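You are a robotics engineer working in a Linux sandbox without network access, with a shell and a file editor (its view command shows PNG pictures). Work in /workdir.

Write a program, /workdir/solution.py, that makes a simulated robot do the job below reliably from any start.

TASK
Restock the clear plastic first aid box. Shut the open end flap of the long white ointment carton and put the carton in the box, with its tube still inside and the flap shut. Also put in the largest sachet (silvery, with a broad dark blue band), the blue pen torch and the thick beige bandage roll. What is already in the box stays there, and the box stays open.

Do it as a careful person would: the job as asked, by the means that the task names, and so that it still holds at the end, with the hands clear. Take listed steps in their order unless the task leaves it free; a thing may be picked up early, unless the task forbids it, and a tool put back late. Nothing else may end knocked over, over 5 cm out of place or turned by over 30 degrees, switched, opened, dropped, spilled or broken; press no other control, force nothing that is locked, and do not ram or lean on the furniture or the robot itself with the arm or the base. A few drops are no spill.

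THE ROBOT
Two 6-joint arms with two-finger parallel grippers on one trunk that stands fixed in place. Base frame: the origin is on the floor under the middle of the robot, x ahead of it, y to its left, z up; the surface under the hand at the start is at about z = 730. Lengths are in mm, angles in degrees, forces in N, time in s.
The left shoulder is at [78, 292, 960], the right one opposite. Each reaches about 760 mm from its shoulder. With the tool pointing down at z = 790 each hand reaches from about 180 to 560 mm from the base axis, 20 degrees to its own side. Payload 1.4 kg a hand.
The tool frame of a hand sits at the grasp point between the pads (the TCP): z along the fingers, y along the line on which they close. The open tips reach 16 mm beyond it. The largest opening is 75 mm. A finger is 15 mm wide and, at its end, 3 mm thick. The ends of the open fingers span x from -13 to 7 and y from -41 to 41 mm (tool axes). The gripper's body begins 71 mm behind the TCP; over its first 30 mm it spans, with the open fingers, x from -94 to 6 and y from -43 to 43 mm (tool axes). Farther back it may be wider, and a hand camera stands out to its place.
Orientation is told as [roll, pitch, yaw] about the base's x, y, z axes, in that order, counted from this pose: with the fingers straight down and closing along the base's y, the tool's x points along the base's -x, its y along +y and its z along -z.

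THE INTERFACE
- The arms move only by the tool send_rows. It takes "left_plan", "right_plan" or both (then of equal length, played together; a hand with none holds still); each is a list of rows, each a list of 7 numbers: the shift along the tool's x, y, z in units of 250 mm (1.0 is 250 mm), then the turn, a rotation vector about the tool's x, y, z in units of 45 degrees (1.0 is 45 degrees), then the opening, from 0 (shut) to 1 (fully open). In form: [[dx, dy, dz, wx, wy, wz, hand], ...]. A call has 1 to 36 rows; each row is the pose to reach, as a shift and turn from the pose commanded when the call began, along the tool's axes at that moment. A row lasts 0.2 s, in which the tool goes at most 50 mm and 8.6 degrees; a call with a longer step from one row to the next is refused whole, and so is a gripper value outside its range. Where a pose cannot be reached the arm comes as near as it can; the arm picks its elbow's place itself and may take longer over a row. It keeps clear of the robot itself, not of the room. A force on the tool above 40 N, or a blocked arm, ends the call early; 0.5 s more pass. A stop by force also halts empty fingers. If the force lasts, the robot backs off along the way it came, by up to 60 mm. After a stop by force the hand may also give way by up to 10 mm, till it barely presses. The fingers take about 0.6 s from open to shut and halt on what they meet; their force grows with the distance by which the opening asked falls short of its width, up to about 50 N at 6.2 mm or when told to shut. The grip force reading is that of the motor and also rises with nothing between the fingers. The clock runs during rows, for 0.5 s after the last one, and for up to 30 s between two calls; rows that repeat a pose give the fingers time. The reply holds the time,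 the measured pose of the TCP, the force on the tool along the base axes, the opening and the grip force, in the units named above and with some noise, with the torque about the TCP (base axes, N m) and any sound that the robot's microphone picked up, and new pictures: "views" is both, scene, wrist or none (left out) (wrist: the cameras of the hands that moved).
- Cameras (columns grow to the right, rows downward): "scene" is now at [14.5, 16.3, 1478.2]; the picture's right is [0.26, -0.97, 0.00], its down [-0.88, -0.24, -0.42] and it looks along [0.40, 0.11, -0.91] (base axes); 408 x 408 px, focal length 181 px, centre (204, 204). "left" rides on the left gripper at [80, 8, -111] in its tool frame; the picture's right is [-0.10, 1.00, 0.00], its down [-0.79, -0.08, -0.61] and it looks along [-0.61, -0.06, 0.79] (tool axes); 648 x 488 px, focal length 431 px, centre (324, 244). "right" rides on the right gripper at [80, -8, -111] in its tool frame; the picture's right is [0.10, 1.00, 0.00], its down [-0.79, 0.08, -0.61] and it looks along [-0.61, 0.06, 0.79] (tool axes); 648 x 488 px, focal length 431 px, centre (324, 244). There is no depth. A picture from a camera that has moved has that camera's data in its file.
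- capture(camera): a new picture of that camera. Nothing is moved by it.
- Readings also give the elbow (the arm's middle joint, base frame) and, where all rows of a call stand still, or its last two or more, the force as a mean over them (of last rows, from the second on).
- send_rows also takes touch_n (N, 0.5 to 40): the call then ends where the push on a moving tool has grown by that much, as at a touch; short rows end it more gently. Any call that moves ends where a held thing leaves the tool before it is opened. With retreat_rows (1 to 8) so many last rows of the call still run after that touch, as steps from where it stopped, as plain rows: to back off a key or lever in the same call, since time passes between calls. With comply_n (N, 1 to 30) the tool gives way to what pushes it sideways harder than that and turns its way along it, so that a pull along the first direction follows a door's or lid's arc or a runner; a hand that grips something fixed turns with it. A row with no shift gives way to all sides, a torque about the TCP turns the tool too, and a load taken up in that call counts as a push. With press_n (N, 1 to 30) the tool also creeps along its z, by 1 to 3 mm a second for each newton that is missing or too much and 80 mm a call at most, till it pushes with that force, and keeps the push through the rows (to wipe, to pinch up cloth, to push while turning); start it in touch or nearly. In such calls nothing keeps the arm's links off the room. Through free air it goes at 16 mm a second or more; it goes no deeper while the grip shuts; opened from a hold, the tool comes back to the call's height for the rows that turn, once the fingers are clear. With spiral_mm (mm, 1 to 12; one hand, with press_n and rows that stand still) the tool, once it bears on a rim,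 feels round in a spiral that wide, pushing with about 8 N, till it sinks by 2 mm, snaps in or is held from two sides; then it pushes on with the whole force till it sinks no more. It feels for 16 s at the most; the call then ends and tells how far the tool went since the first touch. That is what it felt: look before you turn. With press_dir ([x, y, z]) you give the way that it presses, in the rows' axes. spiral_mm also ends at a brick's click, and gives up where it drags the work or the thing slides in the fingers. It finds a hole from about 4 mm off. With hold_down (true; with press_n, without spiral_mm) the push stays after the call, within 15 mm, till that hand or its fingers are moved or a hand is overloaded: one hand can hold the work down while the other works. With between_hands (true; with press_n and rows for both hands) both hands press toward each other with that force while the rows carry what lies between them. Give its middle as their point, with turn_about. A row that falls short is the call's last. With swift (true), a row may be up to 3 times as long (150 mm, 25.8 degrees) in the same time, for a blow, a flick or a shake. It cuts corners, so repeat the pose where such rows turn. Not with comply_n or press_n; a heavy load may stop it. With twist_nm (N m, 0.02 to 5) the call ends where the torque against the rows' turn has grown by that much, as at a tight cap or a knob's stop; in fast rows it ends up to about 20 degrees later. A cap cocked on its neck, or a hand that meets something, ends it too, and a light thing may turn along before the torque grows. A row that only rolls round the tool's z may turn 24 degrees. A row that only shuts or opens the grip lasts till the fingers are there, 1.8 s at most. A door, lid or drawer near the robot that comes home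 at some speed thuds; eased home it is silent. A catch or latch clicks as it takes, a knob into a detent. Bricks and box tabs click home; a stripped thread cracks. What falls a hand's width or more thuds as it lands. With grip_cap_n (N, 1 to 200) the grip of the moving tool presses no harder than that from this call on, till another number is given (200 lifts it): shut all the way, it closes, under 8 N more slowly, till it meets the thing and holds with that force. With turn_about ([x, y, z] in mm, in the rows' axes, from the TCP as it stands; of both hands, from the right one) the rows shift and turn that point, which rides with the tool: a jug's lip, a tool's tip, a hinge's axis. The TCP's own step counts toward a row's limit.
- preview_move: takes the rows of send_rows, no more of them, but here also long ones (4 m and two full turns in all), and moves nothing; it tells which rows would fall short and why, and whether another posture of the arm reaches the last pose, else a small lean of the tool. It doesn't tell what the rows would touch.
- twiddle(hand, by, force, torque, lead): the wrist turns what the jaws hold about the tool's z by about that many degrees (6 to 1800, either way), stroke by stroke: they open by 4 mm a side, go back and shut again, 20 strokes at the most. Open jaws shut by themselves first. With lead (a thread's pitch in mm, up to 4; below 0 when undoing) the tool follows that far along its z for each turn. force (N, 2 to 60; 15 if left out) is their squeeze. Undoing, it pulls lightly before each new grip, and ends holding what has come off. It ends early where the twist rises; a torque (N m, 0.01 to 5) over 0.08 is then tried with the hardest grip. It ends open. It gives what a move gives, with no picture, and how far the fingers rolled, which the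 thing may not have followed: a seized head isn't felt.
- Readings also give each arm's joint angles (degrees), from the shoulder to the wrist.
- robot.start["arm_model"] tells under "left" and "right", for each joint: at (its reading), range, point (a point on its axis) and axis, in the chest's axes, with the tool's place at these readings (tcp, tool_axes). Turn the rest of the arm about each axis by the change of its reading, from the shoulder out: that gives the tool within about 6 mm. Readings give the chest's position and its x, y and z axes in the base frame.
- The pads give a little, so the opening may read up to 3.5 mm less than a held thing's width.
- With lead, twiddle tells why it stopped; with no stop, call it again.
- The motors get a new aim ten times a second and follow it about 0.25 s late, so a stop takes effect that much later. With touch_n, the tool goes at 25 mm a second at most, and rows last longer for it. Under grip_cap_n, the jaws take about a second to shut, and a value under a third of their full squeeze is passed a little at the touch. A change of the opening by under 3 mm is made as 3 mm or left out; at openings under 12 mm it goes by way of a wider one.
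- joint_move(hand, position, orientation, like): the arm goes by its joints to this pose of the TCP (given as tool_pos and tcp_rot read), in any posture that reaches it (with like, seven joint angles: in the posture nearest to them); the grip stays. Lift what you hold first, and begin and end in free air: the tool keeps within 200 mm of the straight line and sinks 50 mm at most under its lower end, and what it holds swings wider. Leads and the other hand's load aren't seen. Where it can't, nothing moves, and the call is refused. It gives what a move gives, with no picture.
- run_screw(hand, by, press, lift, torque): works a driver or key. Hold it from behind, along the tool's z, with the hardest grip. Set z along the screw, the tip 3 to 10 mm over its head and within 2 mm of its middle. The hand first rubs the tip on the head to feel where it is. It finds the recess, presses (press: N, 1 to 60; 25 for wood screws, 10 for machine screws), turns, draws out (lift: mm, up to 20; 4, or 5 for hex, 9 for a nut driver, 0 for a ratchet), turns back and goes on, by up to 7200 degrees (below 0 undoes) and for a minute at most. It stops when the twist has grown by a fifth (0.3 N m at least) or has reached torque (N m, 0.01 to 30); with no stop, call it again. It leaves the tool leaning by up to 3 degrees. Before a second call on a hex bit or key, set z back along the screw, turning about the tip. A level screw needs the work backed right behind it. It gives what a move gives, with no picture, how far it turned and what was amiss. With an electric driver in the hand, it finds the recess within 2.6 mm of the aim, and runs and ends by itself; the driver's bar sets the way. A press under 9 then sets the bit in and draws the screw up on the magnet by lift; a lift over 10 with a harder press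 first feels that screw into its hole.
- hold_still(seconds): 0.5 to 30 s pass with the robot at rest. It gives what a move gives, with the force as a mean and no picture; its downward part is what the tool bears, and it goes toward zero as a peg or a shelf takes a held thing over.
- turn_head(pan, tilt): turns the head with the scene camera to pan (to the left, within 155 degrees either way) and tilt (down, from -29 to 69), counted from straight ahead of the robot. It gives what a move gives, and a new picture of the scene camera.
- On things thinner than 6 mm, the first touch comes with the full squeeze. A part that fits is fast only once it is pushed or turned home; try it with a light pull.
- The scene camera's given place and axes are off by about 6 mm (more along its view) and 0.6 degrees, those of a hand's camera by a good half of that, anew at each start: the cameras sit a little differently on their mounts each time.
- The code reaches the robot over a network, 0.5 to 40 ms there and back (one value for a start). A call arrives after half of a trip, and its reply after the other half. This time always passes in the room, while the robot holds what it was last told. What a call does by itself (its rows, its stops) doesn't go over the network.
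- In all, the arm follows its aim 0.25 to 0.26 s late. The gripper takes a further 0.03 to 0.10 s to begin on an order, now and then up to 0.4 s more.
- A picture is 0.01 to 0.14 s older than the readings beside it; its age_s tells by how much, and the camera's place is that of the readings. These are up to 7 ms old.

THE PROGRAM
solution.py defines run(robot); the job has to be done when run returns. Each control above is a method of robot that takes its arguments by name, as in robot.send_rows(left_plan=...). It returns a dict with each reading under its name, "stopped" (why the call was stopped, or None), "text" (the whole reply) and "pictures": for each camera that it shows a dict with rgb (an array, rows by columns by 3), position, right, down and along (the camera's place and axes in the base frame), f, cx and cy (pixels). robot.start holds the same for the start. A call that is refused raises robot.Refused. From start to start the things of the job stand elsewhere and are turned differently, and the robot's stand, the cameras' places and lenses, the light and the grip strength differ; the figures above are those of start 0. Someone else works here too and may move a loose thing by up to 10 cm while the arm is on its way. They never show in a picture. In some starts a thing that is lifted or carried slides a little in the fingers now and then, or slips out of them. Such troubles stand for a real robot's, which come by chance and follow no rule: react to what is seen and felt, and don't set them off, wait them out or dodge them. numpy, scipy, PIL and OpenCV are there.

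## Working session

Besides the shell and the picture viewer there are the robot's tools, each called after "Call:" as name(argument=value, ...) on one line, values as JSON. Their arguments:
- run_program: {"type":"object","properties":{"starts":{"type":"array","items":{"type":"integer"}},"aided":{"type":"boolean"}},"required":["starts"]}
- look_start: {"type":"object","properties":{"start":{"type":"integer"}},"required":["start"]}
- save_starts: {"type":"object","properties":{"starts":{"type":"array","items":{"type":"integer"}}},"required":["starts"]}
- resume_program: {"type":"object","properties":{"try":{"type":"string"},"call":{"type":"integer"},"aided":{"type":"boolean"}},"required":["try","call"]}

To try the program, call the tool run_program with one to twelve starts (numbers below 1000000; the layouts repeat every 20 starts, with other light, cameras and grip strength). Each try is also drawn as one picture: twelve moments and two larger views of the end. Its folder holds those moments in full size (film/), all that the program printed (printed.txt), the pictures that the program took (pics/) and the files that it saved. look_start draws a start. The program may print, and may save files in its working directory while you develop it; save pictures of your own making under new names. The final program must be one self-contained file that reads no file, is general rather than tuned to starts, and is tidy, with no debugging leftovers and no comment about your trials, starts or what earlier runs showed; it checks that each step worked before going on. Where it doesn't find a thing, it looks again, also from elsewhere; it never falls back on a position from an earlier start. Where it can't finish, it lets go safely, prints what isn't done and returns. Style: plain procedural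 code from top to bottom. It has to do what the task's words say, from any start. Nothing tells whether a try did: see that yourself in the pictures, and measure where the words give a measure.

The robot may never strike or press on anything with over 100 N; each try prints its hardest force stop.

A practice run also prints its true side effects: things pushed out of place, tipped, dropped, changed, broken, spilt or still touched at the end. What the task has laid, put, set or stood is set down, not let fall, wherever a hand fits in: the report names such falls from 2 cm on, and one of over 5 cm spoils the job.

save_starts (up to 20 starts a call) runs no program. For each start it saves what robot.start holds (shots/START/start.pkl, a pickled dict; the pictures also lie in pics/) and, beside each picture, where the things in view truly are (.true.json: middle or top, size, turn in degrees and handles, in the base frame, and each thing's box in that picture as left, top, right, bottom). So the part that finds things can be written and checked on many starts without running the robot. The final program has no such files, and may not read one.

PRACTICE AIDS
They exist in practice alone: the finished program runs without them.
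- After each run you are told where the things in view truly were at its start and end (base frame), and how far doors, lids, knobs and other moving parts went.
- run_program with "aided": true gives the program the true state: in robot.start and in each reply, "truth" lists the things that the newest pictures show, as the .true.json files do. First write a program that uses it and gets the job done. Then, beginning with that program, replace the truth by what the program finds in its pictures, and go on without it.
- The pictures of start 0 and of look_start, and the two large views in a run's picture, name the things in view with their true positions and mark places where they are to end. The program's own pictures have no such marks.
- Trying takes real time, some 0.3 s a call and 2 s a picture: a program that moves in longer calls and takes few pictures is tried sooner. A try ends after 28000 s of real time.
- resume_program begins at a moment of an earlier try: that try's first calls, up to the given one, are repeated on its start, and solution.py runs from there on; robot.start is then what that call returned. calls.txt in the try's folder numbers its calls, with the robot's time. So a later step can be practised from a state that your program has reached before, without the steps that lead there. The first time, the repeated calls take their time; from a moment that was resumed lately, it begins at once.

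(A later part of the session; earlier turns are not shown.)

Call:
run_program(starts=[103,106,107,112,115,119])

```text
start 103: the program ran to its end; ended at 408 s after 229 calls; force stops 0; side effects: none; picture: runs/019_start103/film.png
truly, at the start (base frame, mm): carton flap middle [354.0, -24.0, 758.0], turned to 100.0 degrees (shut 0.0, open 150.0); ointment carton middle [405.0, 25.0, 742.0], turned -136.0 degrees; first aid box middle [563.0, -53.0, 770.0], turned -44.0 degrees; rehydration salts sachet middle [540.0, 116.0, 732.0]; pen torch middle [211.0, -190.0, 738.0], turned 18.0 degrees; crepe bandage middle [480.0, -199.0, 750.0]; blister pack middle [269.0, -297.0, 732.0], turned -45.0 degrees; Monday lid middle [212.0, -455.0, 754.0], turned to -0.0 degrees (shut 0.0, open 125.0); Tuesday lid middle [231.0, -473.0, 754.0], turned to -0.0 degrees (shut 0.0, open 125.0); Wednesday lid middle [250.0, -491.0, 754.0], turned to -0.0 degrees (shut 0.0, open 125.0); Thursday lid middle [269.0, -508.0, 754.0], turned to -0.0 degrees (shut 0.0, open 125.0); Friday lid middle [288.0, -526.0, 754.0], turned to -0.0 degrees (shut 0.0, open 125.0); pill box middle [270.0, -508.0, 741.0], turned -43.0 degrees; Saturday lid middle [307.0, -544.0, 754.0], turned to -0.0 degrees (shut 0.0, open 125.0); surgical tape roll middle [473.0, -77.0, 757.0], turned 45.0 degrees; Sunday lid middle [326.0, -562.0, 754.0], turned to -0.0 degrees (shut 0.0, open 125.0)
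truly, at the end (base frame, mm): carton flap middle [503.0, -68.0, 763.0], turned to -0.0 degrees (shut 0.0, open 150.0); ointment carton middle [549.0, -30.0, 759.0], turned -141.0 degrees; first aid box middle [557.0, -47.0, 770.0], turned -42.0 degrees; rehydration salts sachet middle [589.0, -38.0, 753.0]; pen torch middle [569.0, -68.0, 761.0], turned -150.0 degrees; crepe bandage middle [572.0, -62.0, 791.0]; blister pack middle [269.0, -297.0, 732.0], turned -45.0 degrees; Monday lid middle [212.0, -455.0, 754.0], turned to -0.0 degrees (shut 0.0, open 125.0); Tuesday lid middle [231.0, -473.0, 754.0], turned to -0.0 degrees (shut 0.0, open 125.0); Wednesday lid middle [250.0, -491.0, 754.0], turned to -0.0 degrees (shut 0.0, open 125.0); Thursday lid middle [269.0, -508.0, 754.0], turned to -0.0 degrees (shut 0.0, open 125.0); pill box middle [270.0, -508.0, 741.0], turned -43.0 degrees; Friday lid middle [288.0, -526.0, 754.0], turned to -0.0 degrees (shut 0.0, open 125.0); Saturday lid middle [307.0, -544.0, 754.0], turned to -0.0 degrees (shut 0.0, open 125.0); Sunday lid middle [326.0, -562.0, 754.0], turned to -0.0 degrees (shut 0.0, open 125.0); capsule dish middle [134.0, -566.0, 740.0], turned -45.0 degrees
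truly, parts that move: carton flap turns from 0 (shut) to 150 (open) degrees: 100 at the start, 0 to 100 on the way, -0 at the end; Monday lid turns from 0 (shut) to 125 (open) degrees: -0 at the start, -0 to -0 on the way, -0 at the end; Tuesday lid turns from 0 (shut) to 125 (open) degrees: -0 at the start, -0 to -0 on the way, -0 at the end; Wednesday lid turns from 0 (shut) to 125 (open) degrees: -0 at the start, -0 to -0 on the way, -0 at the end; Thursday lid turns from 0 (shut) to 125 (open) degrees: -0 at the start, -0 to -0 on the way, -0 at the end; Friday lid turns from 0 (shut) to 125 (open) degrees: -0 at the start, -0 to -0 on the way, -0 at the end; Saturday lid turns from 0 (shut) to 125 (open) degrees: -0 at the start, -0 to -0 on the way, -0 at the end; Sunday lid turns from 0 (shut) to 125 (open) degrees: -0 at the start, -0 to -0 on the way, -0 at the end
Trying again: the fingers met something beside the torch 161

start 106: the program ran to its end; ended at 329 s after 212 calls; force stops 0; side effects: crepe bandage is still touched; picture: runs/019_start106/film.png
truly, at the start (base frame, mm): carton flap middle [367.0, 83.0, 758.0], turned to 100.0 degrees (shut 0.0, open 150.0); ointment carton middle [368.0, 154.0, 742.0], turned -91.0 degrees; first aid box middle [536.0, 211.0, 770.0], turned 1.0 degrees; rehydration salts sachet middle [400.0, 314.0, 732.0]; pen torch middle [397.0, -135.0, 738.0], turned -20.0 degrees; crepe bandage middle [580.0, 48.0, 750.0]; gauze bandage middle [494.0, 217.0, 751.0]; surgical tape roll middle [489.0, 130.0, 757.0], turned 90.0 degrees; clear plastic bag middle [530.0, 229.0, 761.0]; gauze swab middle [527.0, 202.0, 757.0], its own corners [[510.0, 157.0, 769.0], [572.0, 185.0, 751.0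], [545.0, 247.0, 750.0], [483.0, 221.0, 771.0]], 100% lying open; cotton wool roll middle [537.0, 288.0, 753.0]; bottle cap middle [516.0, 145.0, 750.0], turned 91.0 degrees; first aid lid middle [536.0, 210.0, 736.0], turned -179.0 degrees; antiseptic bottle middle [555.0, 145.0, 750.0], turned 91.0 degrees; blister pack middle [500.0, -170.0, 732.0], turned 0.0 degrees; wipe sachet middle [644.0, 307.0, 732.0]
truly, at the end (base frame, mm): ointment carton middle [521.0, 220.0, 751.0], turned 93.0 degrees; first aid box middle [535.0, 211.0, 770.0], turned 1.0 degrees; rehydration salts sachet middle [567.0, 240.0, 749.0]; pen torch middle [504.0, 225.0, 771.0], turned 91.0 degrees; crepe bandage middle [536.0, 193.0, 860.0]; torch key middle [503.0, 249.0, 780.0], slid to -0.0 (shut 0.0, open 2.0); antiseptic bottle middle [553.0, 137.0, 750.0], turned 100.0 degrees; gauze swab middle [523.0, 201.0, 740.0], its own corners [[499.0, 158.0, 740.0], [565.0, 179.0, 739.0], [543.0, 245.0, 737.0], [497.0, 223.0, 760.0]], 91% lying open; clear plastic bag middle [528.0, 227.0, 744.0]; bottle cap middle [514.0, 130.0, 750.0], turned 100.0 degrees; gauze bandage middle [484.0, 217.0, 751.0]; surgical tape roll middle [489.0, 130.0, 757.0], turned 90.0 degrees; first aid lid middle [535.0, 211.0, 736.0], turned -179.0 degrees; cotton wool roll middle [540.0, 299.0, 753.0]; plaster strip middle [668.0, 172.0, 731.0], its own corners [[625.0, 106.0, 731.0], [711.0, 106.0, 731.0], [711.0, 238.0, 731.0], [625.0, 238.0, 730.0]], 100% lying open; clear plastic bag middle [693.0, 168.0, 732.0]
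truly, parts that move: carton flap turns from 0 (shut) to 150 (open) degrees: 100 at the start, -0 to 100 on the way, -0 at the end; torch key slides from 0 (shut) to 2 (open) mm: -0 at the start, -0 to -0 on the way, -0 at the end; Monday lid turns from 0 (shut) to 125 (open) degrees: -0 at the start, -0 to -0 on the way, -0 at the end; Tuesday lid turns from 0 (shut) to 125 (open) degrees: -0 at the start, -0 to -0 on the way, -0 at the end; tweezer arm turns from 0 (shut) to 2 (open) degrees: -0 at the start, -0 to -0 on the way, -0 at the end; Wednesday lid turns from 0 (shut) to 125 (open) degrees: -0 at the start, -0 to -0 on the way, -0 at the end; Thursday lid turns from 0 (shut) to 125 (open) degrees: -0 at the start, -0 to -0 on the way, -0 at the end
Trying again: the fingers missed the torch 156
Trying again: the bandage met something on its way down 211
GAVE UP a pose is out of reach 212

start 107: the program ran to its end; ended at 328 s after 208 calls; force stops 0; side effects: none; picture: runs/019_start107/film.png
truly, at the start (base frame, mm): carton flap middle [283.0, 47.0, 758.0], turned to 100.0 degrees (shut 0.0, open 150.0); ointment carton middle [334.0, 96.0, 742.0], turned -136.0 degrees; first aid box middle [492.0, 18.0, 770.0], turned -44.0 degrees; rehydration salts sachet middle [469.0, 187.0, 732.0]; pen torch middle [292.0, -89.0, 738.0], turned -161.0 degrees; crepe bandage middle [409.0, -129.0, 750.0]; torch key middle [270.0, -96.0, 748.0], slid to -0.0 (shut 0.0, open 2.0); surgical tape roll middle [402.0, -6.0, 757.0], turned 45.0 degrees; bottle cap middle [432.0, -15.0, 750.0], turned 46.0 degrees; blister pack middle [198.0, -226.0, 732.0], turned -45.0 degrees; gauze bandage middle [467.0, 51.0, 751.0]; antiseptic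 bottle middle [460.0, -43.0, 750.0], turned 46.0 degrees; gauze swab middle [480.0, 18.0, 757.0], its own corners [[437.0, -2.0, 769.0], [500.0, -26.0, 751.0], [525.0, 37.0, 750.0], [463.0, 62.0, 771.0]], 100% lying open; clear plastic bag middle [502.0, 35.0, 761.0]; first aid lid middle [492.0, 18.0, 736.0], turned 136.0 degrees; cotton wool roll middle [547.0, 71.0, 753.0]
truly, at the end (base frame, mm): ointment carton middle [489.0, 31.0, 758.0], turned 34.0 degrees; first aid box middle [493.0, 17.0, 770.0], turned -44.0 degrees; rehydration salts sachet middle [537.0, 5.0, 747.0]; pen torch middle [475.0, 48.0, 769.0], turned -143.0 degrees; crepe bandage middle [518.0, 1.0, 771.0]; Thursday lid middle [199.0, -438.0, 754.0], turned to -0.0 degrees (shut 0.0, open 125.0); Friday lid middle [218.0, -455.0, 754.0], turned to -0.0 degrees (shut 0.0, open 125.0); pill box middle [199.0, -437.0, 741.0], turned -43.0 degrees; blister pack middle [198.0, -226.0, 732.0], turned -45.0 degrees; Saturday lid middle [237.0, -473.0, 754.0], turned to -0.0 degrees (shut 0.0, open 125.0); Sunday lid middle [256.0, -491.0, 754.0], turned to -0.0 degrees (shut 0.0, open 125.0); capsule dish middle [64.0, -495.0, 740.0], turned -45.0 degrees; steel gallipot middle [180.0, -569.0, 748.0], turned -45.0 degrees; inspection card middle [-57.0, -417.0, 730.0], its own corners [[-124.0, -410.0, 730.0], [-42.0, -484.0, 730.0], [11.0, -424.0, 730.0], [-71.0, -351.0, 730.0]], 100% lying open; lid middle [-131.0, -491.0, 859.0], turned 35.0 degrees; medicine cup middle [-4.0, -583.0, 751.0], turned -45.0 degrees
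truly, parts that move: carton flap turns from 0 (shut) to 150 (open) degrees: 100 at the start, 0 to 100 on the way, -0 at the end; torch key slides from 0 (shut) to 2 (open) mm: -0 at the start, -0 to -0 on the way, -0 at the end; Thursday lid turns from 0 (shut) to 125 (open) degrees: -0 at the start, -0 to -0 on the way, -0 at the end; Friday lid turns from 0 (shut) to 125 (open) degrees: -0 at the start, -0 to -0 on the way, -0 at the end; Saturday lid turns from 0 (shut) to 125 (open) degrees: -0 at the start, -0 to -0 on the way, -0 at the end; Sunday lid turns from 0 (shut) to 125 (open) degrees: -0 at the start, -0 to -0 on the way, -0 at the end; Tuesday lid turns from 0 (shut) to 125 (open) degrees: -0 at the start, -0 to -0 on the way, -0 at the end; Monday lid turns from 0 (shut) to 125 (open) degrees: -0 at the start, -0 to -0 on the way, -0 at the end

start 112: the program ran to its end; ended at 373 s after 234 calls; force stops 0; side effects: none; picture: runs/019_start112/film.png
truly, at the start (base frame, mm): carton flap middle [367.0, 83.0, 758.0], turned to 100.0 degrees (shut 0.0, open 150.0); ointment carton middle [368.0, 154.0, 742.0], turned -91.0 degrees; first aid box middle [536.0, 211.0, 770.0], turned 1.0 degrees; rehydration salts sachet middle [400.0, 314.0, 732.0]; pen torch middle [367.0, -190.0, 738.0], turned -70.0 degrees; crepe bandage middle [580.0, 48.0, 750.0]; gauze bandage middle [494.0, 217.0, 751.0]; torch key middle [374.0, -213.0, 748.0], slid to -0.0 (shut 0.0, open 2.0); surgical tape roll middle [489.0, 130.0, 757.0], turned 90.0 degrees; clear plastic bag middle [530.0, 229.0, 761.0]; gauze swab middle [527.0, 202.0, 757.0], its own corners [[510.0, 157.0, 769.0], [572.0, 185.0, 751.0], [545.0, 247.0, 750.0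], [483.0, 221.0, 771.0]], 100% lying open; cotton wool roll middle [537.0, 288.0, 753.0]; bottle cap middle [516.0, 145.0, 750.0], turned 91.0 degrees; first aid lid middle [536.0, 210.0, 736.0], turned -179.0 degrees; blister pack middle [500.0, -170.0, 732.0], turned 0.0 degrees; antiseptic bottle middle [555.0, 145.0, 750.0], turned 91.0 degrees
truly, at the end (base frame, mm): carton flap middle [520.0, 281.0, 756.0], turned to -0.0 degrees (shut 0.0, open 150.0); ointment carton middle [517.0, 221.0, 758.0], turned 86.0 degrees; first aid box middle [531.0, 212.0, 770.0], turned 2.0 degrees; rehydration salts sachet middle [563.0, 234.0, 746.0]; pen torch middle [497.0, 220.0, 768.0], turned -92.0 degrees; crepe bandage middle [572.0, 198.0, 770.0]; contents list middle [385.0, -345.0, 731.0], its own corners [[338.0, -422.0, 730.0], [443.0, -415.0, 730.0], [432.0, -268.0, 730.0], [328.0, -275.0, 731.0]], 100% lying open; rubber stamp middle [350.0, -525.0, 769.0], turned 80.0 degrees; hand gel pump bottle middle [360.0, -615.0, 818.0], turned 100.0 degrees; gauze bandage middle [479.0, 218.0, 751.0]; lid middle [455.0, -590.0, 859.0], turned 80.0 degrees; torch key middle [501.0, 197.0, 777.0], slid to -0.0 (shut 0.0, open 2.0); blister pack middle [495.0, -310.0, 732.0], turned 14.0 degrees; inspection card middle [455.0, -485.0, 730.0], its own corners [[402.0, -528.0, 730.0], [512.0, -522.0, 730.0], [508.0, -442.0, 730.0], [398.0, -448.0, 730.0]], 100% lying open; tweezer arm middle [507.0, -391.0, 735.0], turned to -0.0 degrees (shut 0.0, open 2.0); cotton wool roll middle [532.0, 301.0, 753.0]
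truly, parts that move: carton flap turns from 0 (shut) to 150 (open) degrees: 100 at the start, 0 to 100 on the way, -0 at the end; torch key slides from 0 (shut) to 2 (open) mm: -0 at the start, -0 to -0 on the way, -0 at the end; Monday lid turns from 0 (shut) to 125 (open) degrees: -0 at the start, -0 to -0 on the way, -0 at the end; Tuesday lid turns from 0 (shut) to 125 (open) degrees: -0 at the start, -0 to -0 on the way, -0 at the end; tweezer arm turns from 0 (shut) to 2 (open) degrees: -0 at the start, -0 to -0 on the way, -0 at the end; Wednesday lid turns from 0 (shut) to 125 (open) degrees: -0 at the start, -0 to -0 on the way, -0 at the end; Thursday lid turns from 0 (shut) to 125 (open) degrees: -0 at the start, -0 to -0 on the way, -0 at the end
moved torch 155
Trying again: the fingers met something beside the bandage 201

start 115: the program ran to its end; ended at 371 s after 212 calls; force stops 0; side effects: none; picture: runs/019_start115/film.png
truly, at the start (base frame, mm): carton flap middle [283.0, -24.0, 758.0], turned to 100.0 degrees (shut 0.0, open 150.0); ointment carton middle [334.0, 25.0, 742.0], turned -136.0 degrees; first aid box middle [492.0, -53.0, 770.0], turned -44.0 degrees; rehydration salts sachet middle [469.0, 116.0, 732.0]; pen torch middle [233.0, -119.0, 738.0], turned -1.0 degrees; crepe bandage middle [409.0, -199.0, 750.0]; torch key middle [257.0, -119.0, 748.0], slid to -0.0 (shut 0.0, open 2.0); surgical tape roll middle [402.0, -77.0, 757.0], turned 45.0 degrees; bottle cap middle [432.0, -86.0, 750.0], turned 46.0 degrees; antiseptic bottle middle [460.0, -113.0, 750.0], turned 46.0 degrees; blister pack middle [198.0, -297.0, 732.0], turned -45.0 degrees; gauze swab middle [480.0, -53.0, 757.0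], its own corners [[437.0, -73.0, 769.0], [500.0, -97.0, 751.0], [525.0, -34.0, 750.0], [463.0, -9.0, 771.0]], 100% lying open; clear plastic bag middle [502.0, -36.0, 761.0]; gauze swab middle [551.0, -217.0, 732.0], its own corners [[503.0, -230.0, 734.0], [564.0, -265.0, 731.0], [598.0, -204.0, 732.0], [537.0, -169.0, 732.0]], 100% lying open; gauze bandage middle [467.0, -19.0, 751.0]; first aid lid middle [492.0, -53.0, 736.0], turned 136.0 degrees
truly, at the end (base frame, mm): carton flap middle [435.0, -70.0, 763.0], turned to -0.0 degrees (shut 0.0, open 150.0); ointment carton middle [481.0, -32.0, 759.0], turned -141.0 degrees; first aid box middle [491.0, -50.0, 770.0], turned -44.0 degrees; rehydration salts sachet middle [525.0, -62.0, 741.0]; pen torch middle [505.0, -53.0, 759.0], turned -138.0 degrees; crepe bandage middle [530.0, -76.0, 765.0]; blister pack middle [198.0, -297.0, 732.0], turned -45.0 degrees; Thursday lid middle [199.0, -508.0, 754.0], turned to -0.0 degrees (shut 0.0, open 125.0); Friday lid middle [218.0, -526.0, 754.0], turned to -0.0 degrees (shut 0.0, open 125.0); pill box middle [199.0, -508.0, 741.0], turned -43.0 degrees; Saturday lid middle [237.0, -544.0, 754.0], turned to -0.0 degrees (shut 0.0, open 125.0); Sunday lid middle [256.0, -562.0, 754.0], turned to -0.0 degrees (shut 0.0, open 125.0); surgical tape roll middle [401.0, -75.0, 756.0], turned 45.0 degrees; bottle cap middle [429.0, -86.0, 750.0], turned 47.0 degrees; steel gallipot middle [180.0, -640.0, 748.0], turned -45.0 degrees; antiseptic bottle middle [458.0, -113.0, 750.0], turned 47.0 degrees
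truly, parts that move: carton flap turns from 0 (shut) to 150 (open) degrees: 100 at the start, 0 to 100 on the way, -0 at the end; torch key slides from 0 (shut) to 2 (open) mm: -0 at the start, -0 to 1.4 on the way, -0 at the end; Sunday lid turns from 0 (shut) to 125 (open) degrees: -0 at the start, -0 to -0 on the way, -0 at the end; Monday lid turns from 0 (shut) to 125 (open) degrees: -0 at the start, -0 to -0 on the way, -0 at the end; Tuesday lid turns from 0 (shut) to 125 (open) degrees: -0 at the start, -0 to -0 on the way, -0 at the end; Wednesday lid turns from 0 (shut) to 125 (open) degrees: -0 at the start, -0 to -0 on the way, -0 at the end; Thursday lid turns from 0 (shut) to 125 (open) degrees: -0 at the start, -0 to -0 on the way, -0 at the end; Friday lid turns from 0 (shut) to 125 (open) degrees: -0 at the start, -0 to -0 on the way, -0 at the end

start 119: the program ran to its end; ended at 351 s after 227 calls; force stops 0; side effects: none; picture: runs/019_start119/film.png
truly, at the start (base frame, mm): carton flap middle [318.0, -59.0, 758.0], turned to 100.0 degrees (shut 0.0, open 150.0); ointment carton middle [369.0, -10.0, 742.0], turned -136.0 degrees; first aid box middle [528.0, -88.0, 770.0], turned -44.0 degrees; rehydration salts sachet middle [505.0, 81.0, 732.0]; pen torch middle [281.0, -238.0, 738.0], turned -89.0 degrees; crepe bandage middle [445.0, -235.0, 750.0]; surgical tape roll middle [438.0, -112.0, 757.0], turned 45.0 degrees; blister pack middle [233.0, -332.0, 732.0], turned -45.0 degrees; bottle cap middle [467.0, -121.0, 750.0], turned 46.0 degrees; antiseptic bottle middle [495.0, -149.0, 750.0], turned 46.0 degrees; gauze swab middle [515.0, -88.0, 757.0], its own corners [[472.0, -108.0, 769.0],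 [535.0, -132.0, 751.0], [560.0, -69.0, 750.0], [498.0, -44.0, 771.0]], 100% lying open; gauze bandage middle [503.0, -55.0, 751.0]; clear plastic bag middle [537.0, -71.0, 761.0]; gauze swab middle [586.0, -252.0, 732.0], its own corners [[538.0, -265.0, 734.0], [599.0, -300.0, 731.0], [634.0, -239.0, 732.0], [573.0, -205.0, 732.0]], 100% lying open; first aid lid middle [528.0, -88.0, 736.0], turned 136.0 degrees; plaster strip middle [594.0, -209.0, 731.0], its own corners [[517.0, -226.0, 731.0], [578.0, -287.0, 731.0], [671.0, -193.0, 731.0], [610.0, -132.0, 730.0]], 100% lying open
truly, at the end (base frame, mm): carton flap middle [464.0, -115.0, 773.0], turned to -0.0 degrees (shut 0.0, open 150.0); ointment carton middle [511.0, -80.0, 761.0], turned -143.0 degrees; first aid box middle [526.0, -88.0, 770.0], turned -44.0 degrees; rehydration salts sachet middle [563.0, -101.0, 743.0]; pen torch middle [504.0, -52.0, 772.0], turned 35.0 degrees; crepe bandage middle [550.0, -103.0, 763.0]; blister pack middle [233.0, -332.0, 732.0], turned -45.0 degrees; Tuesday lid middle [196.0, -508.0, 754.0], turned to -0.0 degrees (shut 0.0, open 125.0); Wednesday lid middle [215.0, -526.0, 754.0], turned to -0.0 degrees (shut 0.0, open 125.0); Thursday lid middle [234.0, -544.0, 754.0], turned to -0.0 degrees (shut 0.0, open 125.0); pill box middle [235.0, -543.0, 741.0], turned -43.0 degrees; Friday lid middle [253.0, -561.0, 754.0], turned to -0.0 degrees (shut 0.0, open 125.0); Saturday lid middle [272.0, -579.0, 754.0], turned to -0.0 degrees (shut 0.0, open 125.0); Sunday lid middle [291.0, -597.0, 754.0], turned to -0.0 degrees (shut 0.0, open 125.0); capsule dish middle [99.0, -601.0, 740.0], turned -45.0 degrees; surgical tape roll middle [435.0, -109.0, 756.0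], turned 58.0 degrees
truly, parts that move: carton flap turns from 0 (shut) to 150 (open) degrees: 100 at the start, 0 to 100 on the way, -0 at the end; torch key slides from 0 (shut) to 2 (open) mm: -0 at the start, -0 to -0 on the way, -0 at the end; Monday lid turns from 0 (shut) to 125 (open) degrees: -0 at the start, -0 to -0 on the way, -0 at the end; Tuesday lid turns from 0 (shut) to 125 (open) degrees: -0 at the start, -0 to -0 on the way, -0 at the end; Wednesday lid turns from 0 (shut) to 125 (open) degrees: -0 at the start, -0 to -0 on the way, -0 at the end; Thursday lid turns from 0 (shut) to 125 (open) degrees: -0 at the start, -0 to -0 on the way, -0 at the end; Friday lid turns from 0 (shut) to 125 (open) degrees: -0 at the start, -0 to -0 on the way, -0 at the end; Saturday lid turns from 0 (shut) to 125 (open) degrees: -0 at the start, -0 to -0 on the way, -0 at the end
Trying again: the fingers missed the sachet 131
```

```bash
cd /workdir && L(){ echo "--- $1"; cut -c1-135 runs/$1/log.txt | awk -v a=$2 -v b=$3 '$1>=a && $1<=b' | grep -v "STATE\|spot "; }; L 019_start106 145 157; L 019_start106 192 212; L 019_start103 150 175
```

```text
--- 019_start106
148   refine torch 1 fit 0.91 [ 393.5 -123.6  730. ] -19.0 d [ 1.3 -0.7]
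148   refine torch 1 fit 0.88 [ 389.8 -122.2  730. ] 161.0 d [2.7 0.7]
148  located torch True shut True
148  plan_take torch left [ -7.9 -22.    1.5] 0.7
150    above l tcp [ 390.8 -115.6  855. ] F [ 0.5  0.6 -0.1] w 41.6 g 0.1
151    play 5 l tcp [ 390.2 -116.5  795.7] F [0.5 0.2 1.4] w 41.6 g 0.1 err [-0.1 -1.2  1.1] 
152   refine torch 1 fit 0.87 [ 395.5 -120.   730. ] -18.5 d [0.7 4. ]
153    play 1 l tcp [ 392.  -111.   786.3] F [-1.5  0.3  1.4] w 41.6 g 0.0 err [ 0.5  0.5 -0.3] 
154    play 5 l tcp [ 389.2 -114.9  751.9] F [0.8 0.4 1.7] w 41.6 g 0.0 err [-0.8  1.2 -0.1] 
155    hold 0.0 l tcp [ 388.2 -113.4  748.5] F [-0.7 -0.1  1.3] w 0.0 g 0.1
156    hold 0.0 l tcp [ 388.2 -113.4  748.5] F [-1.1  2.2 -0.4] w 0.0 g 0.1
156 PRINT Trying again: the fingers missed the torch
157    hold 14.0 l tcp [ 388.7 -114.   748. ] F [ 1.8 -1.3  2.4] w 14.0 g 0.1
--- 019_start106
194   refine bandage 1 fit 0.79 [576.4  62.3 730. ] -161.5 d [-1.3 -0. ]
194   refine bandage 1 fit 0.79 [576.4  62.3 730. ] 18.5 d [1.3 0. ]
194  located bandage False shut True
194  plan_take bandage right [ 27.3 -31.4  -7.8] 7.7
196    above r tcp [574.6  36.7 856.7] F [-13.5  -6.3   0.6] w 57.0 g 0.1
197    play 4 r tcp [578.3  39.3 803.4] F [-5.  -2.7  2.1] w 57.0 g 0.1 err [2.6 1.1 1.7] 
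198   refine bandage 1 fit 0.48 [572.6  65.3 730. ] 22.0 d [-2.7  4. ]
199    play 2 r tcp [575.   41.8 791.9] F [-9.4 -3.4  1.2] w 57.0 g 0.0 err [-0.6 -0.2 -1.8] 
200    play 5 r tcp [572.2  56.6 766.8] F [-14.1  -8.    2.7] w 57.0 g 0.0 err [ 2.7 -0.6  4. ] 
201    hold 0.0 r tcp [572.2  57.5 761.7] F [-3.6 -1.9  0.9] w 40.2 g 6.9
202    hold 0.0 r tcp [572.2  57.5 761.7] F [-3.1 -2.7  0.1] w 40.2 g 7.3
203    rise r tcp [575.4  41.1 846.1] F [-7.8 -2.3  0.1] w 40.2 g 7.3 
203  set_down [11.1 37.2 26.2] -0.0 tilt 22
204    above r tcp [523.6 220.4 861. ] F [12.7 10.6 -3.3] w 40.2 g 7.7
207    play 2 r tcp [524.5 219.8 835.3] F [-3.6 -3.8  0.9] w 40.2 g 6.9 err [-2.4 -0.9 -9.7] 
210    play 2 r tcp [525.5 221.7 839.4] F [1.2 0.6 0.4] w 40.2 g 7.0 err [-0.2  1.3  5.4] 
211    play 2 r tcp [525.2 221.4 836.9] F [-3.8 -3.9  2.7] w 40.2 g 7.4 err [-0.7  1.   8.9] 
211 PRINT Trying again: the bandage met something on its way down
212    rise r tcp [533.4 197.4 866.2] F [ 0.1 -0.1 -2.8] w 40.2 g 7.1 
212  set_down [  45.1 -161.5   -3. ] 19.0 tilt 0
212 PRINT GAVE UP a pose is out of reach
--- 019_start103
154   refine torch 1 fit 0.90 [ 187.7 -194.8  730. ] 17.5 d [ 0.7 -0.7]
154   refine torch 1 fit 0.87 [ 183.2 -196.   730. ] -162.5 d [4.  0.7]
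154  located torch True shut True
154  plan_take torch left [-0. 12. -0.] 3.3
156    TEXT left hand out of reach, approached as far as the arm can: row 20 (row 20: the arm would meet the other arm; short by 9.0 mm
156    above l tcp [ 194.4 -191.3  861.3] F [ 1.6 -0.8  0.1] w 40.0 g 0.0
157    play 5 l tcp [ 190.3 -193.3  788.3] F [-2.3  5.8  1. ] w 40.0 g 0.0 err [ 0.5  0.9 -3.1] 
158   refine torch 1 fit 0.83 [ 193.9 -192.1  730. ] 18.0 d [6.7 0.7]
159    play 1 l tcp [ 189.6 -191.7  778. ] F [ 3.3 -6.3 -2.1] w 40.0 g 0.1 err [ 0.   1.9 -5.4] 
160    play 1 l tcp [ 189.6 -194.   783.5] F [  6.4 -12.1  -2.3] w 40.0 g 0.0 err [ 0.  -0.5  0.1] 
161    play 5 l tcp [ 190.1 -196.2  757.8] F [-0.6  2.6  1.8] w 40.0 g 0.1 err [ 0.5 -2.6  9.4] 
161 PRINT Trying again: the fingers met something beside the torch
162    rise l tcp [ 193.2 -196.6  853.3] F [-2.3  6.4 -0.3] w 40.0 g 0.0 
162    rise r tcp [ 211.  -331.   991.3] F [2.1 1.  1.6] w 75.0 g 0.1 
165   refine torch 1 fit 0.90 [ 186.9 -194.4  730. ] 17.5 d [-0.7 -0. ]
165   refine torch 1 fit 0.87 [ 183.  -195.4  730. ] -162.5 d [4.7 0. ]
165  located torch True shut True
165  plan_take torch left [-0. 12. -0.] 3.2
167    TEXT left hand out of reach, approached as far as the arm can: row 20 (row 20: the arm would meet the other arm; short by 4.0 mm
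167    above l tcp [ 194.  -194.5  858.9] F [ 2.3 -4.7  0.8] w 40.0 g 0.0
168    play 5 l tcp [ 188.8 -192.9  788. ] F [ 1.4 -1.7 -0.4] w 40.0 g 0.1 err [-0.2  0.8 -3.4] 
169   refine torch 1 fit 0.79 [ 194.5 -192.   730. ] 18.0 d [ 8. -0.]
170    play 1 l tcp [ 188.3 -189.5  776.9] F [-1.1  2.8 -1.3] w 40.0 g 0.1 err [-0.7  4.3 -6.5] 
171    play 1 l tcp [ 190.1 -199.   788.3] F [  6.  -11.7  -1.6] w 40.0 g 0.1 err [ 1.1 -5.2  4.9] 
172    play 1 l tcp [ 188.  -190.9  781.5] F [ 3.7 -7.5 -0.7] w 40.0 g 0.1 err [-1.   2.8 -1.9] 
173    play 1 l tcp [ 189.  -197.1  789.4] F [-6.1 12.4  1.9] w 40.0 g 0.1 err [-0.  -3.3  6. ] 
174    play 6 l tcp [ 188.4 -193.4  750.9] F [ 1.6 -1.4  3.7] w 40.0 g 0.2 err [-0.6  0.4  2.5] 
175    hold 0.0 l tcp [ 189.5 -193.6  750.8] F [-2.3  3.2  2.7] w 18.7 g 12.8
```

```bash
cd /workdir && L(){ echo "--- $1"; cut -c1-135 runs/$1/log.txt | awk -v a=$2 -v b=$3 '$1>=a && $1<=b' | grep -v "STATE\|spot "; }; L 019_start112 148 163;  L 019_start112 192 212; L 019_start119 124 131; grep -h "set_down\|plan_take" runs/019_start115/log.txt; tail -22 runs/019_start115/log.txt | cut -c1-130; grep -h flapdark runs/019*/log.txt | cut -c1-60 | sort -k3 | awk '{printf "%s ",$3}'
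```

```text
--- 019_start112
150   refine torch 1 fit 0.93 [ 369.5 -188.7  730. ] -70.5 d [-1.3  0. ]
150   refine torch 1 fit 0.90 [ 367.9 -184.4  730. ] 109.5 d [ 6. -0.]
150  located torch True shut True
150  plan_take torch left [ -7.8 -31.9   2.2] 1.2
152    above l tcp [ 366.5 -181.   859.6] F [-1.4  3.   0.4] w 39.0 g 0.0
153    play 5 l tcp [ 374.2 -176.9  794.3] F [ 0.3 -0.3  2.3] w 39.0 g 0.0 err [ 1.2  1.4 -0.2] 
154   refine torch 1 fit 0.83 [ 365.5 -175.3  730. ] -70.0 d [-14.    0.7]
155    rise l tcp [ 379.8 -175.3  846.3] F [ 2.6 -5.3 -3.2] w 39.0 g 0.0 
158   refine torch 1 fit 0.93 [ 369.1 -187.5  730. ] -70.5 d [-1.3  0. ]
158   refine torch 1 fit 0.90 [ 367.7 -183.7  730. ] 109.5 d [ 5.3 -0. ]
158  located torch True shut True
158  plan_take torch left [ -7.8 -31.9   2.2] 1.2
160    above l tcp [ 374.4 -176.7  858.7] F [-8.3  9.3 -0.1] w 39.0 g 0.1
161    play 5 l tcp [ 370.4 -175.2  796.2] F [ 1.9 -2.9  1.6] w 39.0 g 0.1 err [-2.2  1.8  1.7] 
162   refine torch 1 fit 0.84 [ 362.5 -175.   730. ] -70.0 d [-14.  -2.]
163    play 1 l tcp [ 373.5 -174.9  783.1] F [-5.8  6.5  1.5] w 39.0 g 0.1 err [ 0.9  2.1 -3.3] 
--- 019_start112
192   refine bandage 1 fit 0.79 [586.6  50.9 730. ] 16.5 d [-1.3 -0.7]
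192   refine bandage 1 fit 0.79 [586.6  50.9 730. ] -163.5 d [1.3 0.7]
192  located bandage False shut True
192  plan_take bandage right [ 47.4  29.2 165.4] 5.5
194    above r tcp [581.2  33.5 860.2] F [-14.8  -8.   -0.4] w 57.0 g 0.2
195    play 4 r tcp [587.7  35.2 801.9] F [4.7 3.7 1.2] w 57.0 g 0.0 err [2.4 0.6 1.1] 
196   refine bandage 1 fit 0.54 [583.2  50.6 730. ] -162.5 d [ 3.3 -0.7]
197    play 1 r tcp [584.3  36.  790.1] F [-4.  -1.6  2.8] w 57.0 g 0.0 err [-1.   0.7 -2.6] 
198    play 1 r tcp [585.1  34.  790.7] F [ 0.6 -0.1 -0.7] w 57.0 g 0.1 err [-0.2 -1.3 -2.1] 
199    play 1 r tcp [584.4  36.1 790.9] F [-7.3 -3.  -0.4] w 57.0 g 0.0 err [-0.9  0.8 -1.9] 
200    play 1 r tcp [585.5  34.3 790.6] F [-1.6 -0.6 -0.5] w 57.0 g 0.0 err [ 0.2 -1.  -2.1] 
201    play 5 r tcp [584.6  48.2 769.1] F [5.7 2.3 0. ] w 57.0 g 0.0 err [2.9 1.5 9.2] 
201 PRINT Trying again: the fingers met something beside the bandage
201    rise l tcp [214.4 331.  986.1] F [3.  0.4 1.1] w 74.8 g 0.1 
202    rise r tcp [587.6  34.1 842. ] F [ 3.2  0.9 -2.1] w 57.0 g 0.1 
205   refine bandage 1 fit 0.81 [586.2  49.7 730. ] 16.5 d [-0.   0.7]
205   refine bandage 1 fit 0.81 [586.2  49.7 730. ] -163.5 d [ 0.  -0.7]
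205  located bandage True shut True
205  plan_take bandage right [ 19.5 -31.7  -5.6] 5.5
207    above r tcp [580.4  38.7 855.7] F [7.7 3.9 0.3] w 57.0 g 0.0
208    play 4 r tcp [582.8  33.  799.4] F [-11.6  -5.3   2. ] w 57.0 g 0.0 err [-2.1 -0.5 -1.3] 
209   refine bandage 1 fit 0.57 [576.2  48.1 730. ] 17.5 d [-10.    1.3]
210    play 1 r tcp [584.9  34.4 791.8] F [-9.  -4.4  0.7] w 57.0 g 0.0 err [ 0.3 -0.5 -0.9] 
211    play 5 r tcp [582.2  45.9 759. ] F [-6.7 -4.1  0.9] w 57.0 g 0.1 err [ 1.1 -0.4 -0.8] 
212    hold 0.0 r tcp [585.5  47.7 761.9] F [1.3 0.5 0.8] w 40.2 g 6.9
--- 019_start119
124    play 2 l tcp [505.8  84.5 774.6] F [-0.3  0.7  2.2] w 41.9 g 0.1 err [ 1.2 -1.2  5.1] 
125    play 2 l tcp [505.7  84.5 767.9] F [ 3.2 -0.7  1.2] w 41.9 g 0.0 err [ 1.5 -1.2  4.4] 
126    play 2 l tcp [504.  85. 761.] F [-9.9  2.8  3.1] w 41.9 g 0.1 err [ 0.4 -0.7  3.3] 
127    play 2 l tcp [503.6  85.2 755.2] F [ 0.7 -0.9  1.8] w 41.9 g 0.0 err [ 0.4 -0.7  3.5] 
128    play 2 l tcp [503.7  85.2 749.8] F [ 0.3 -1.1  0.8] w 41.9 g 0.1 err [ 0.9 -0.8  4.1] 
129    play 2 l tcp [503.1  84.2 747.9] F [0.3 0.5 3.8] w 41.9 g 0.5 err [ 0.8 -1.8  8.1] 
130    hold 1.0 l tcp [503.   82.8 748.1] F [-3.8  1.3  3.9] w 0.0 g 42.0
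131    hold 1.0 l tcp [503.   82.8 748.1] F [-3.7  0.7  3. ] w 0.0 g 42.7
131 PRINT Trying again: the fingers missed the sachet
83  plan_take carton right [ 18.8  -0.  179. ] 0.1
92  set_down [-16.  10.  22.] -90.0 tilt 0
114  plan_take sachet left [-0. 12.  0.] 1.6
129  set_down [24.6 20.  29.5] -90.0 tilt 15
151  plan_take torch left [-0. 12. -0.] 2.7
160  set_down [ 9.7 19.2 28.1] -90.0 tilt 14
184  plan_take bandage right [ 19.9 -11.9  -2.1] 3.0
192  set_down [53.5 10.  26.9] 90.0 tilt 40
187   refine bandage 1 fit 0.51 [ 392.9 -196.3  730. ] -26.5 d [-6.7 -0. ]
188    play 1 r tcp [ 390.4 -211.5  792.1] F [-0.7  0.3  1.7] w 56.9 g 0.0 err [-0.   0.4 -0.5] 
189    play 5 r tcp [ 397.  -200.8  758.9] F [-1.9 -0.9  2.9] w 56.9 g 0.1 err [ 1.3  0.4 -0.7] 
190    hold 0.0 r tcp [ 400.3 -201.   759.7] F [-3.3 -0.3  1.3] w 42.2 g 4.6
191    hold 0.0 r tcp [ 400.3 -201.   759.7] F [-2.3 -0.1  1.4] w 42.2 g 5.5
192    rise r tcp [ 390.2 -211.2  864.9] F [-0.1  0.9 -1.8] w 42.2 g 4.9 
192  set_down [53.5 10.  26.9] 90.0 tilt 40
193    above r tcp [505.7 -59.3 871. ] F [-3.8 -2.9 -0.6] w 42.2 g 5.0
197    play 2 r tcp [504.5 -58.5 835.2] F [ 0.8 -0.6  2.6] w 42.2 g 5.5 err [ 0.2  0.7 -1.2] 
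198    play 2 r tcp [503.4 -58.1 828.5] F [-3.3 -3.1  1.1] w 42.2 g 5.3 err [-1.   0.8 -2.3] 
199    play 2 r tcp [503.7 -57.9 823.5] F [-1.  -0.5  1.8] w 42.2 g 5.4 err [-0.8  0.8 -1.7] 
200    play 2 r tcp [504.1 -56.4 819. ] F [4.1 2.9 1.7] w 42.2 g 5.4 err [-0.5  2.  -0.5] 
201    play 2 r tcp [504.6 -56.  813.3] F [-0.3 -0.4  1.4] w 42.2 g 4.7 err [-0.   2.1 -0.6] 
202    play 2 r tcp [505.7 -58.6 807.1] F [-1.1 -0.6  0.6] w 42.2 g 4.9 err [-0.4  0.9 -1.3] 
203    play 2 r tcp [506.9 -57.8 801.9] F [-0.8 -0.2  0.9] w 42.2 g 4.9 err [-0.6  3.1 -1. ] 
204    play 2 r tcp [509.7 -59.4 797.3] F [5.3 4.9 1.1] w 42.2 g 4.6 err [ 0.7  2.8 -0.2] 
205    play 2 r tcp [511.1 -59.7 795. ] F [0.5 1.1 3.9] w 42.2 g 4.7 err [0.8 3.9 3. ] 
206    TEXT heard: click None
206    play 2 r tcp [513.9 -61.6 791.6] F [-0.3 -0.2  3. ] w 42.2 g 5.4 err [2.1 3.4 5.1] 
207    play 2 r tcp [516.6 -62.5 787.5] F [-1.4  0.1  3.6] w 42.2 g 5.2 err [3.4 3.9 6.6] 
208    hold 49.2 r tcp [516.9 -63.1 786.2] F [0.2 1.2 2.3] w 49.1 g 0.0
209    rise r tcp [504.8 -57.3 843.7] F [ 1.1  0.1 -2.8] w 49.1 g 0.2 
0.12 0.13 0.13 0.13 0.14 0.25 0.68 0.70 0.70 0.71 0.72 0.73 
```

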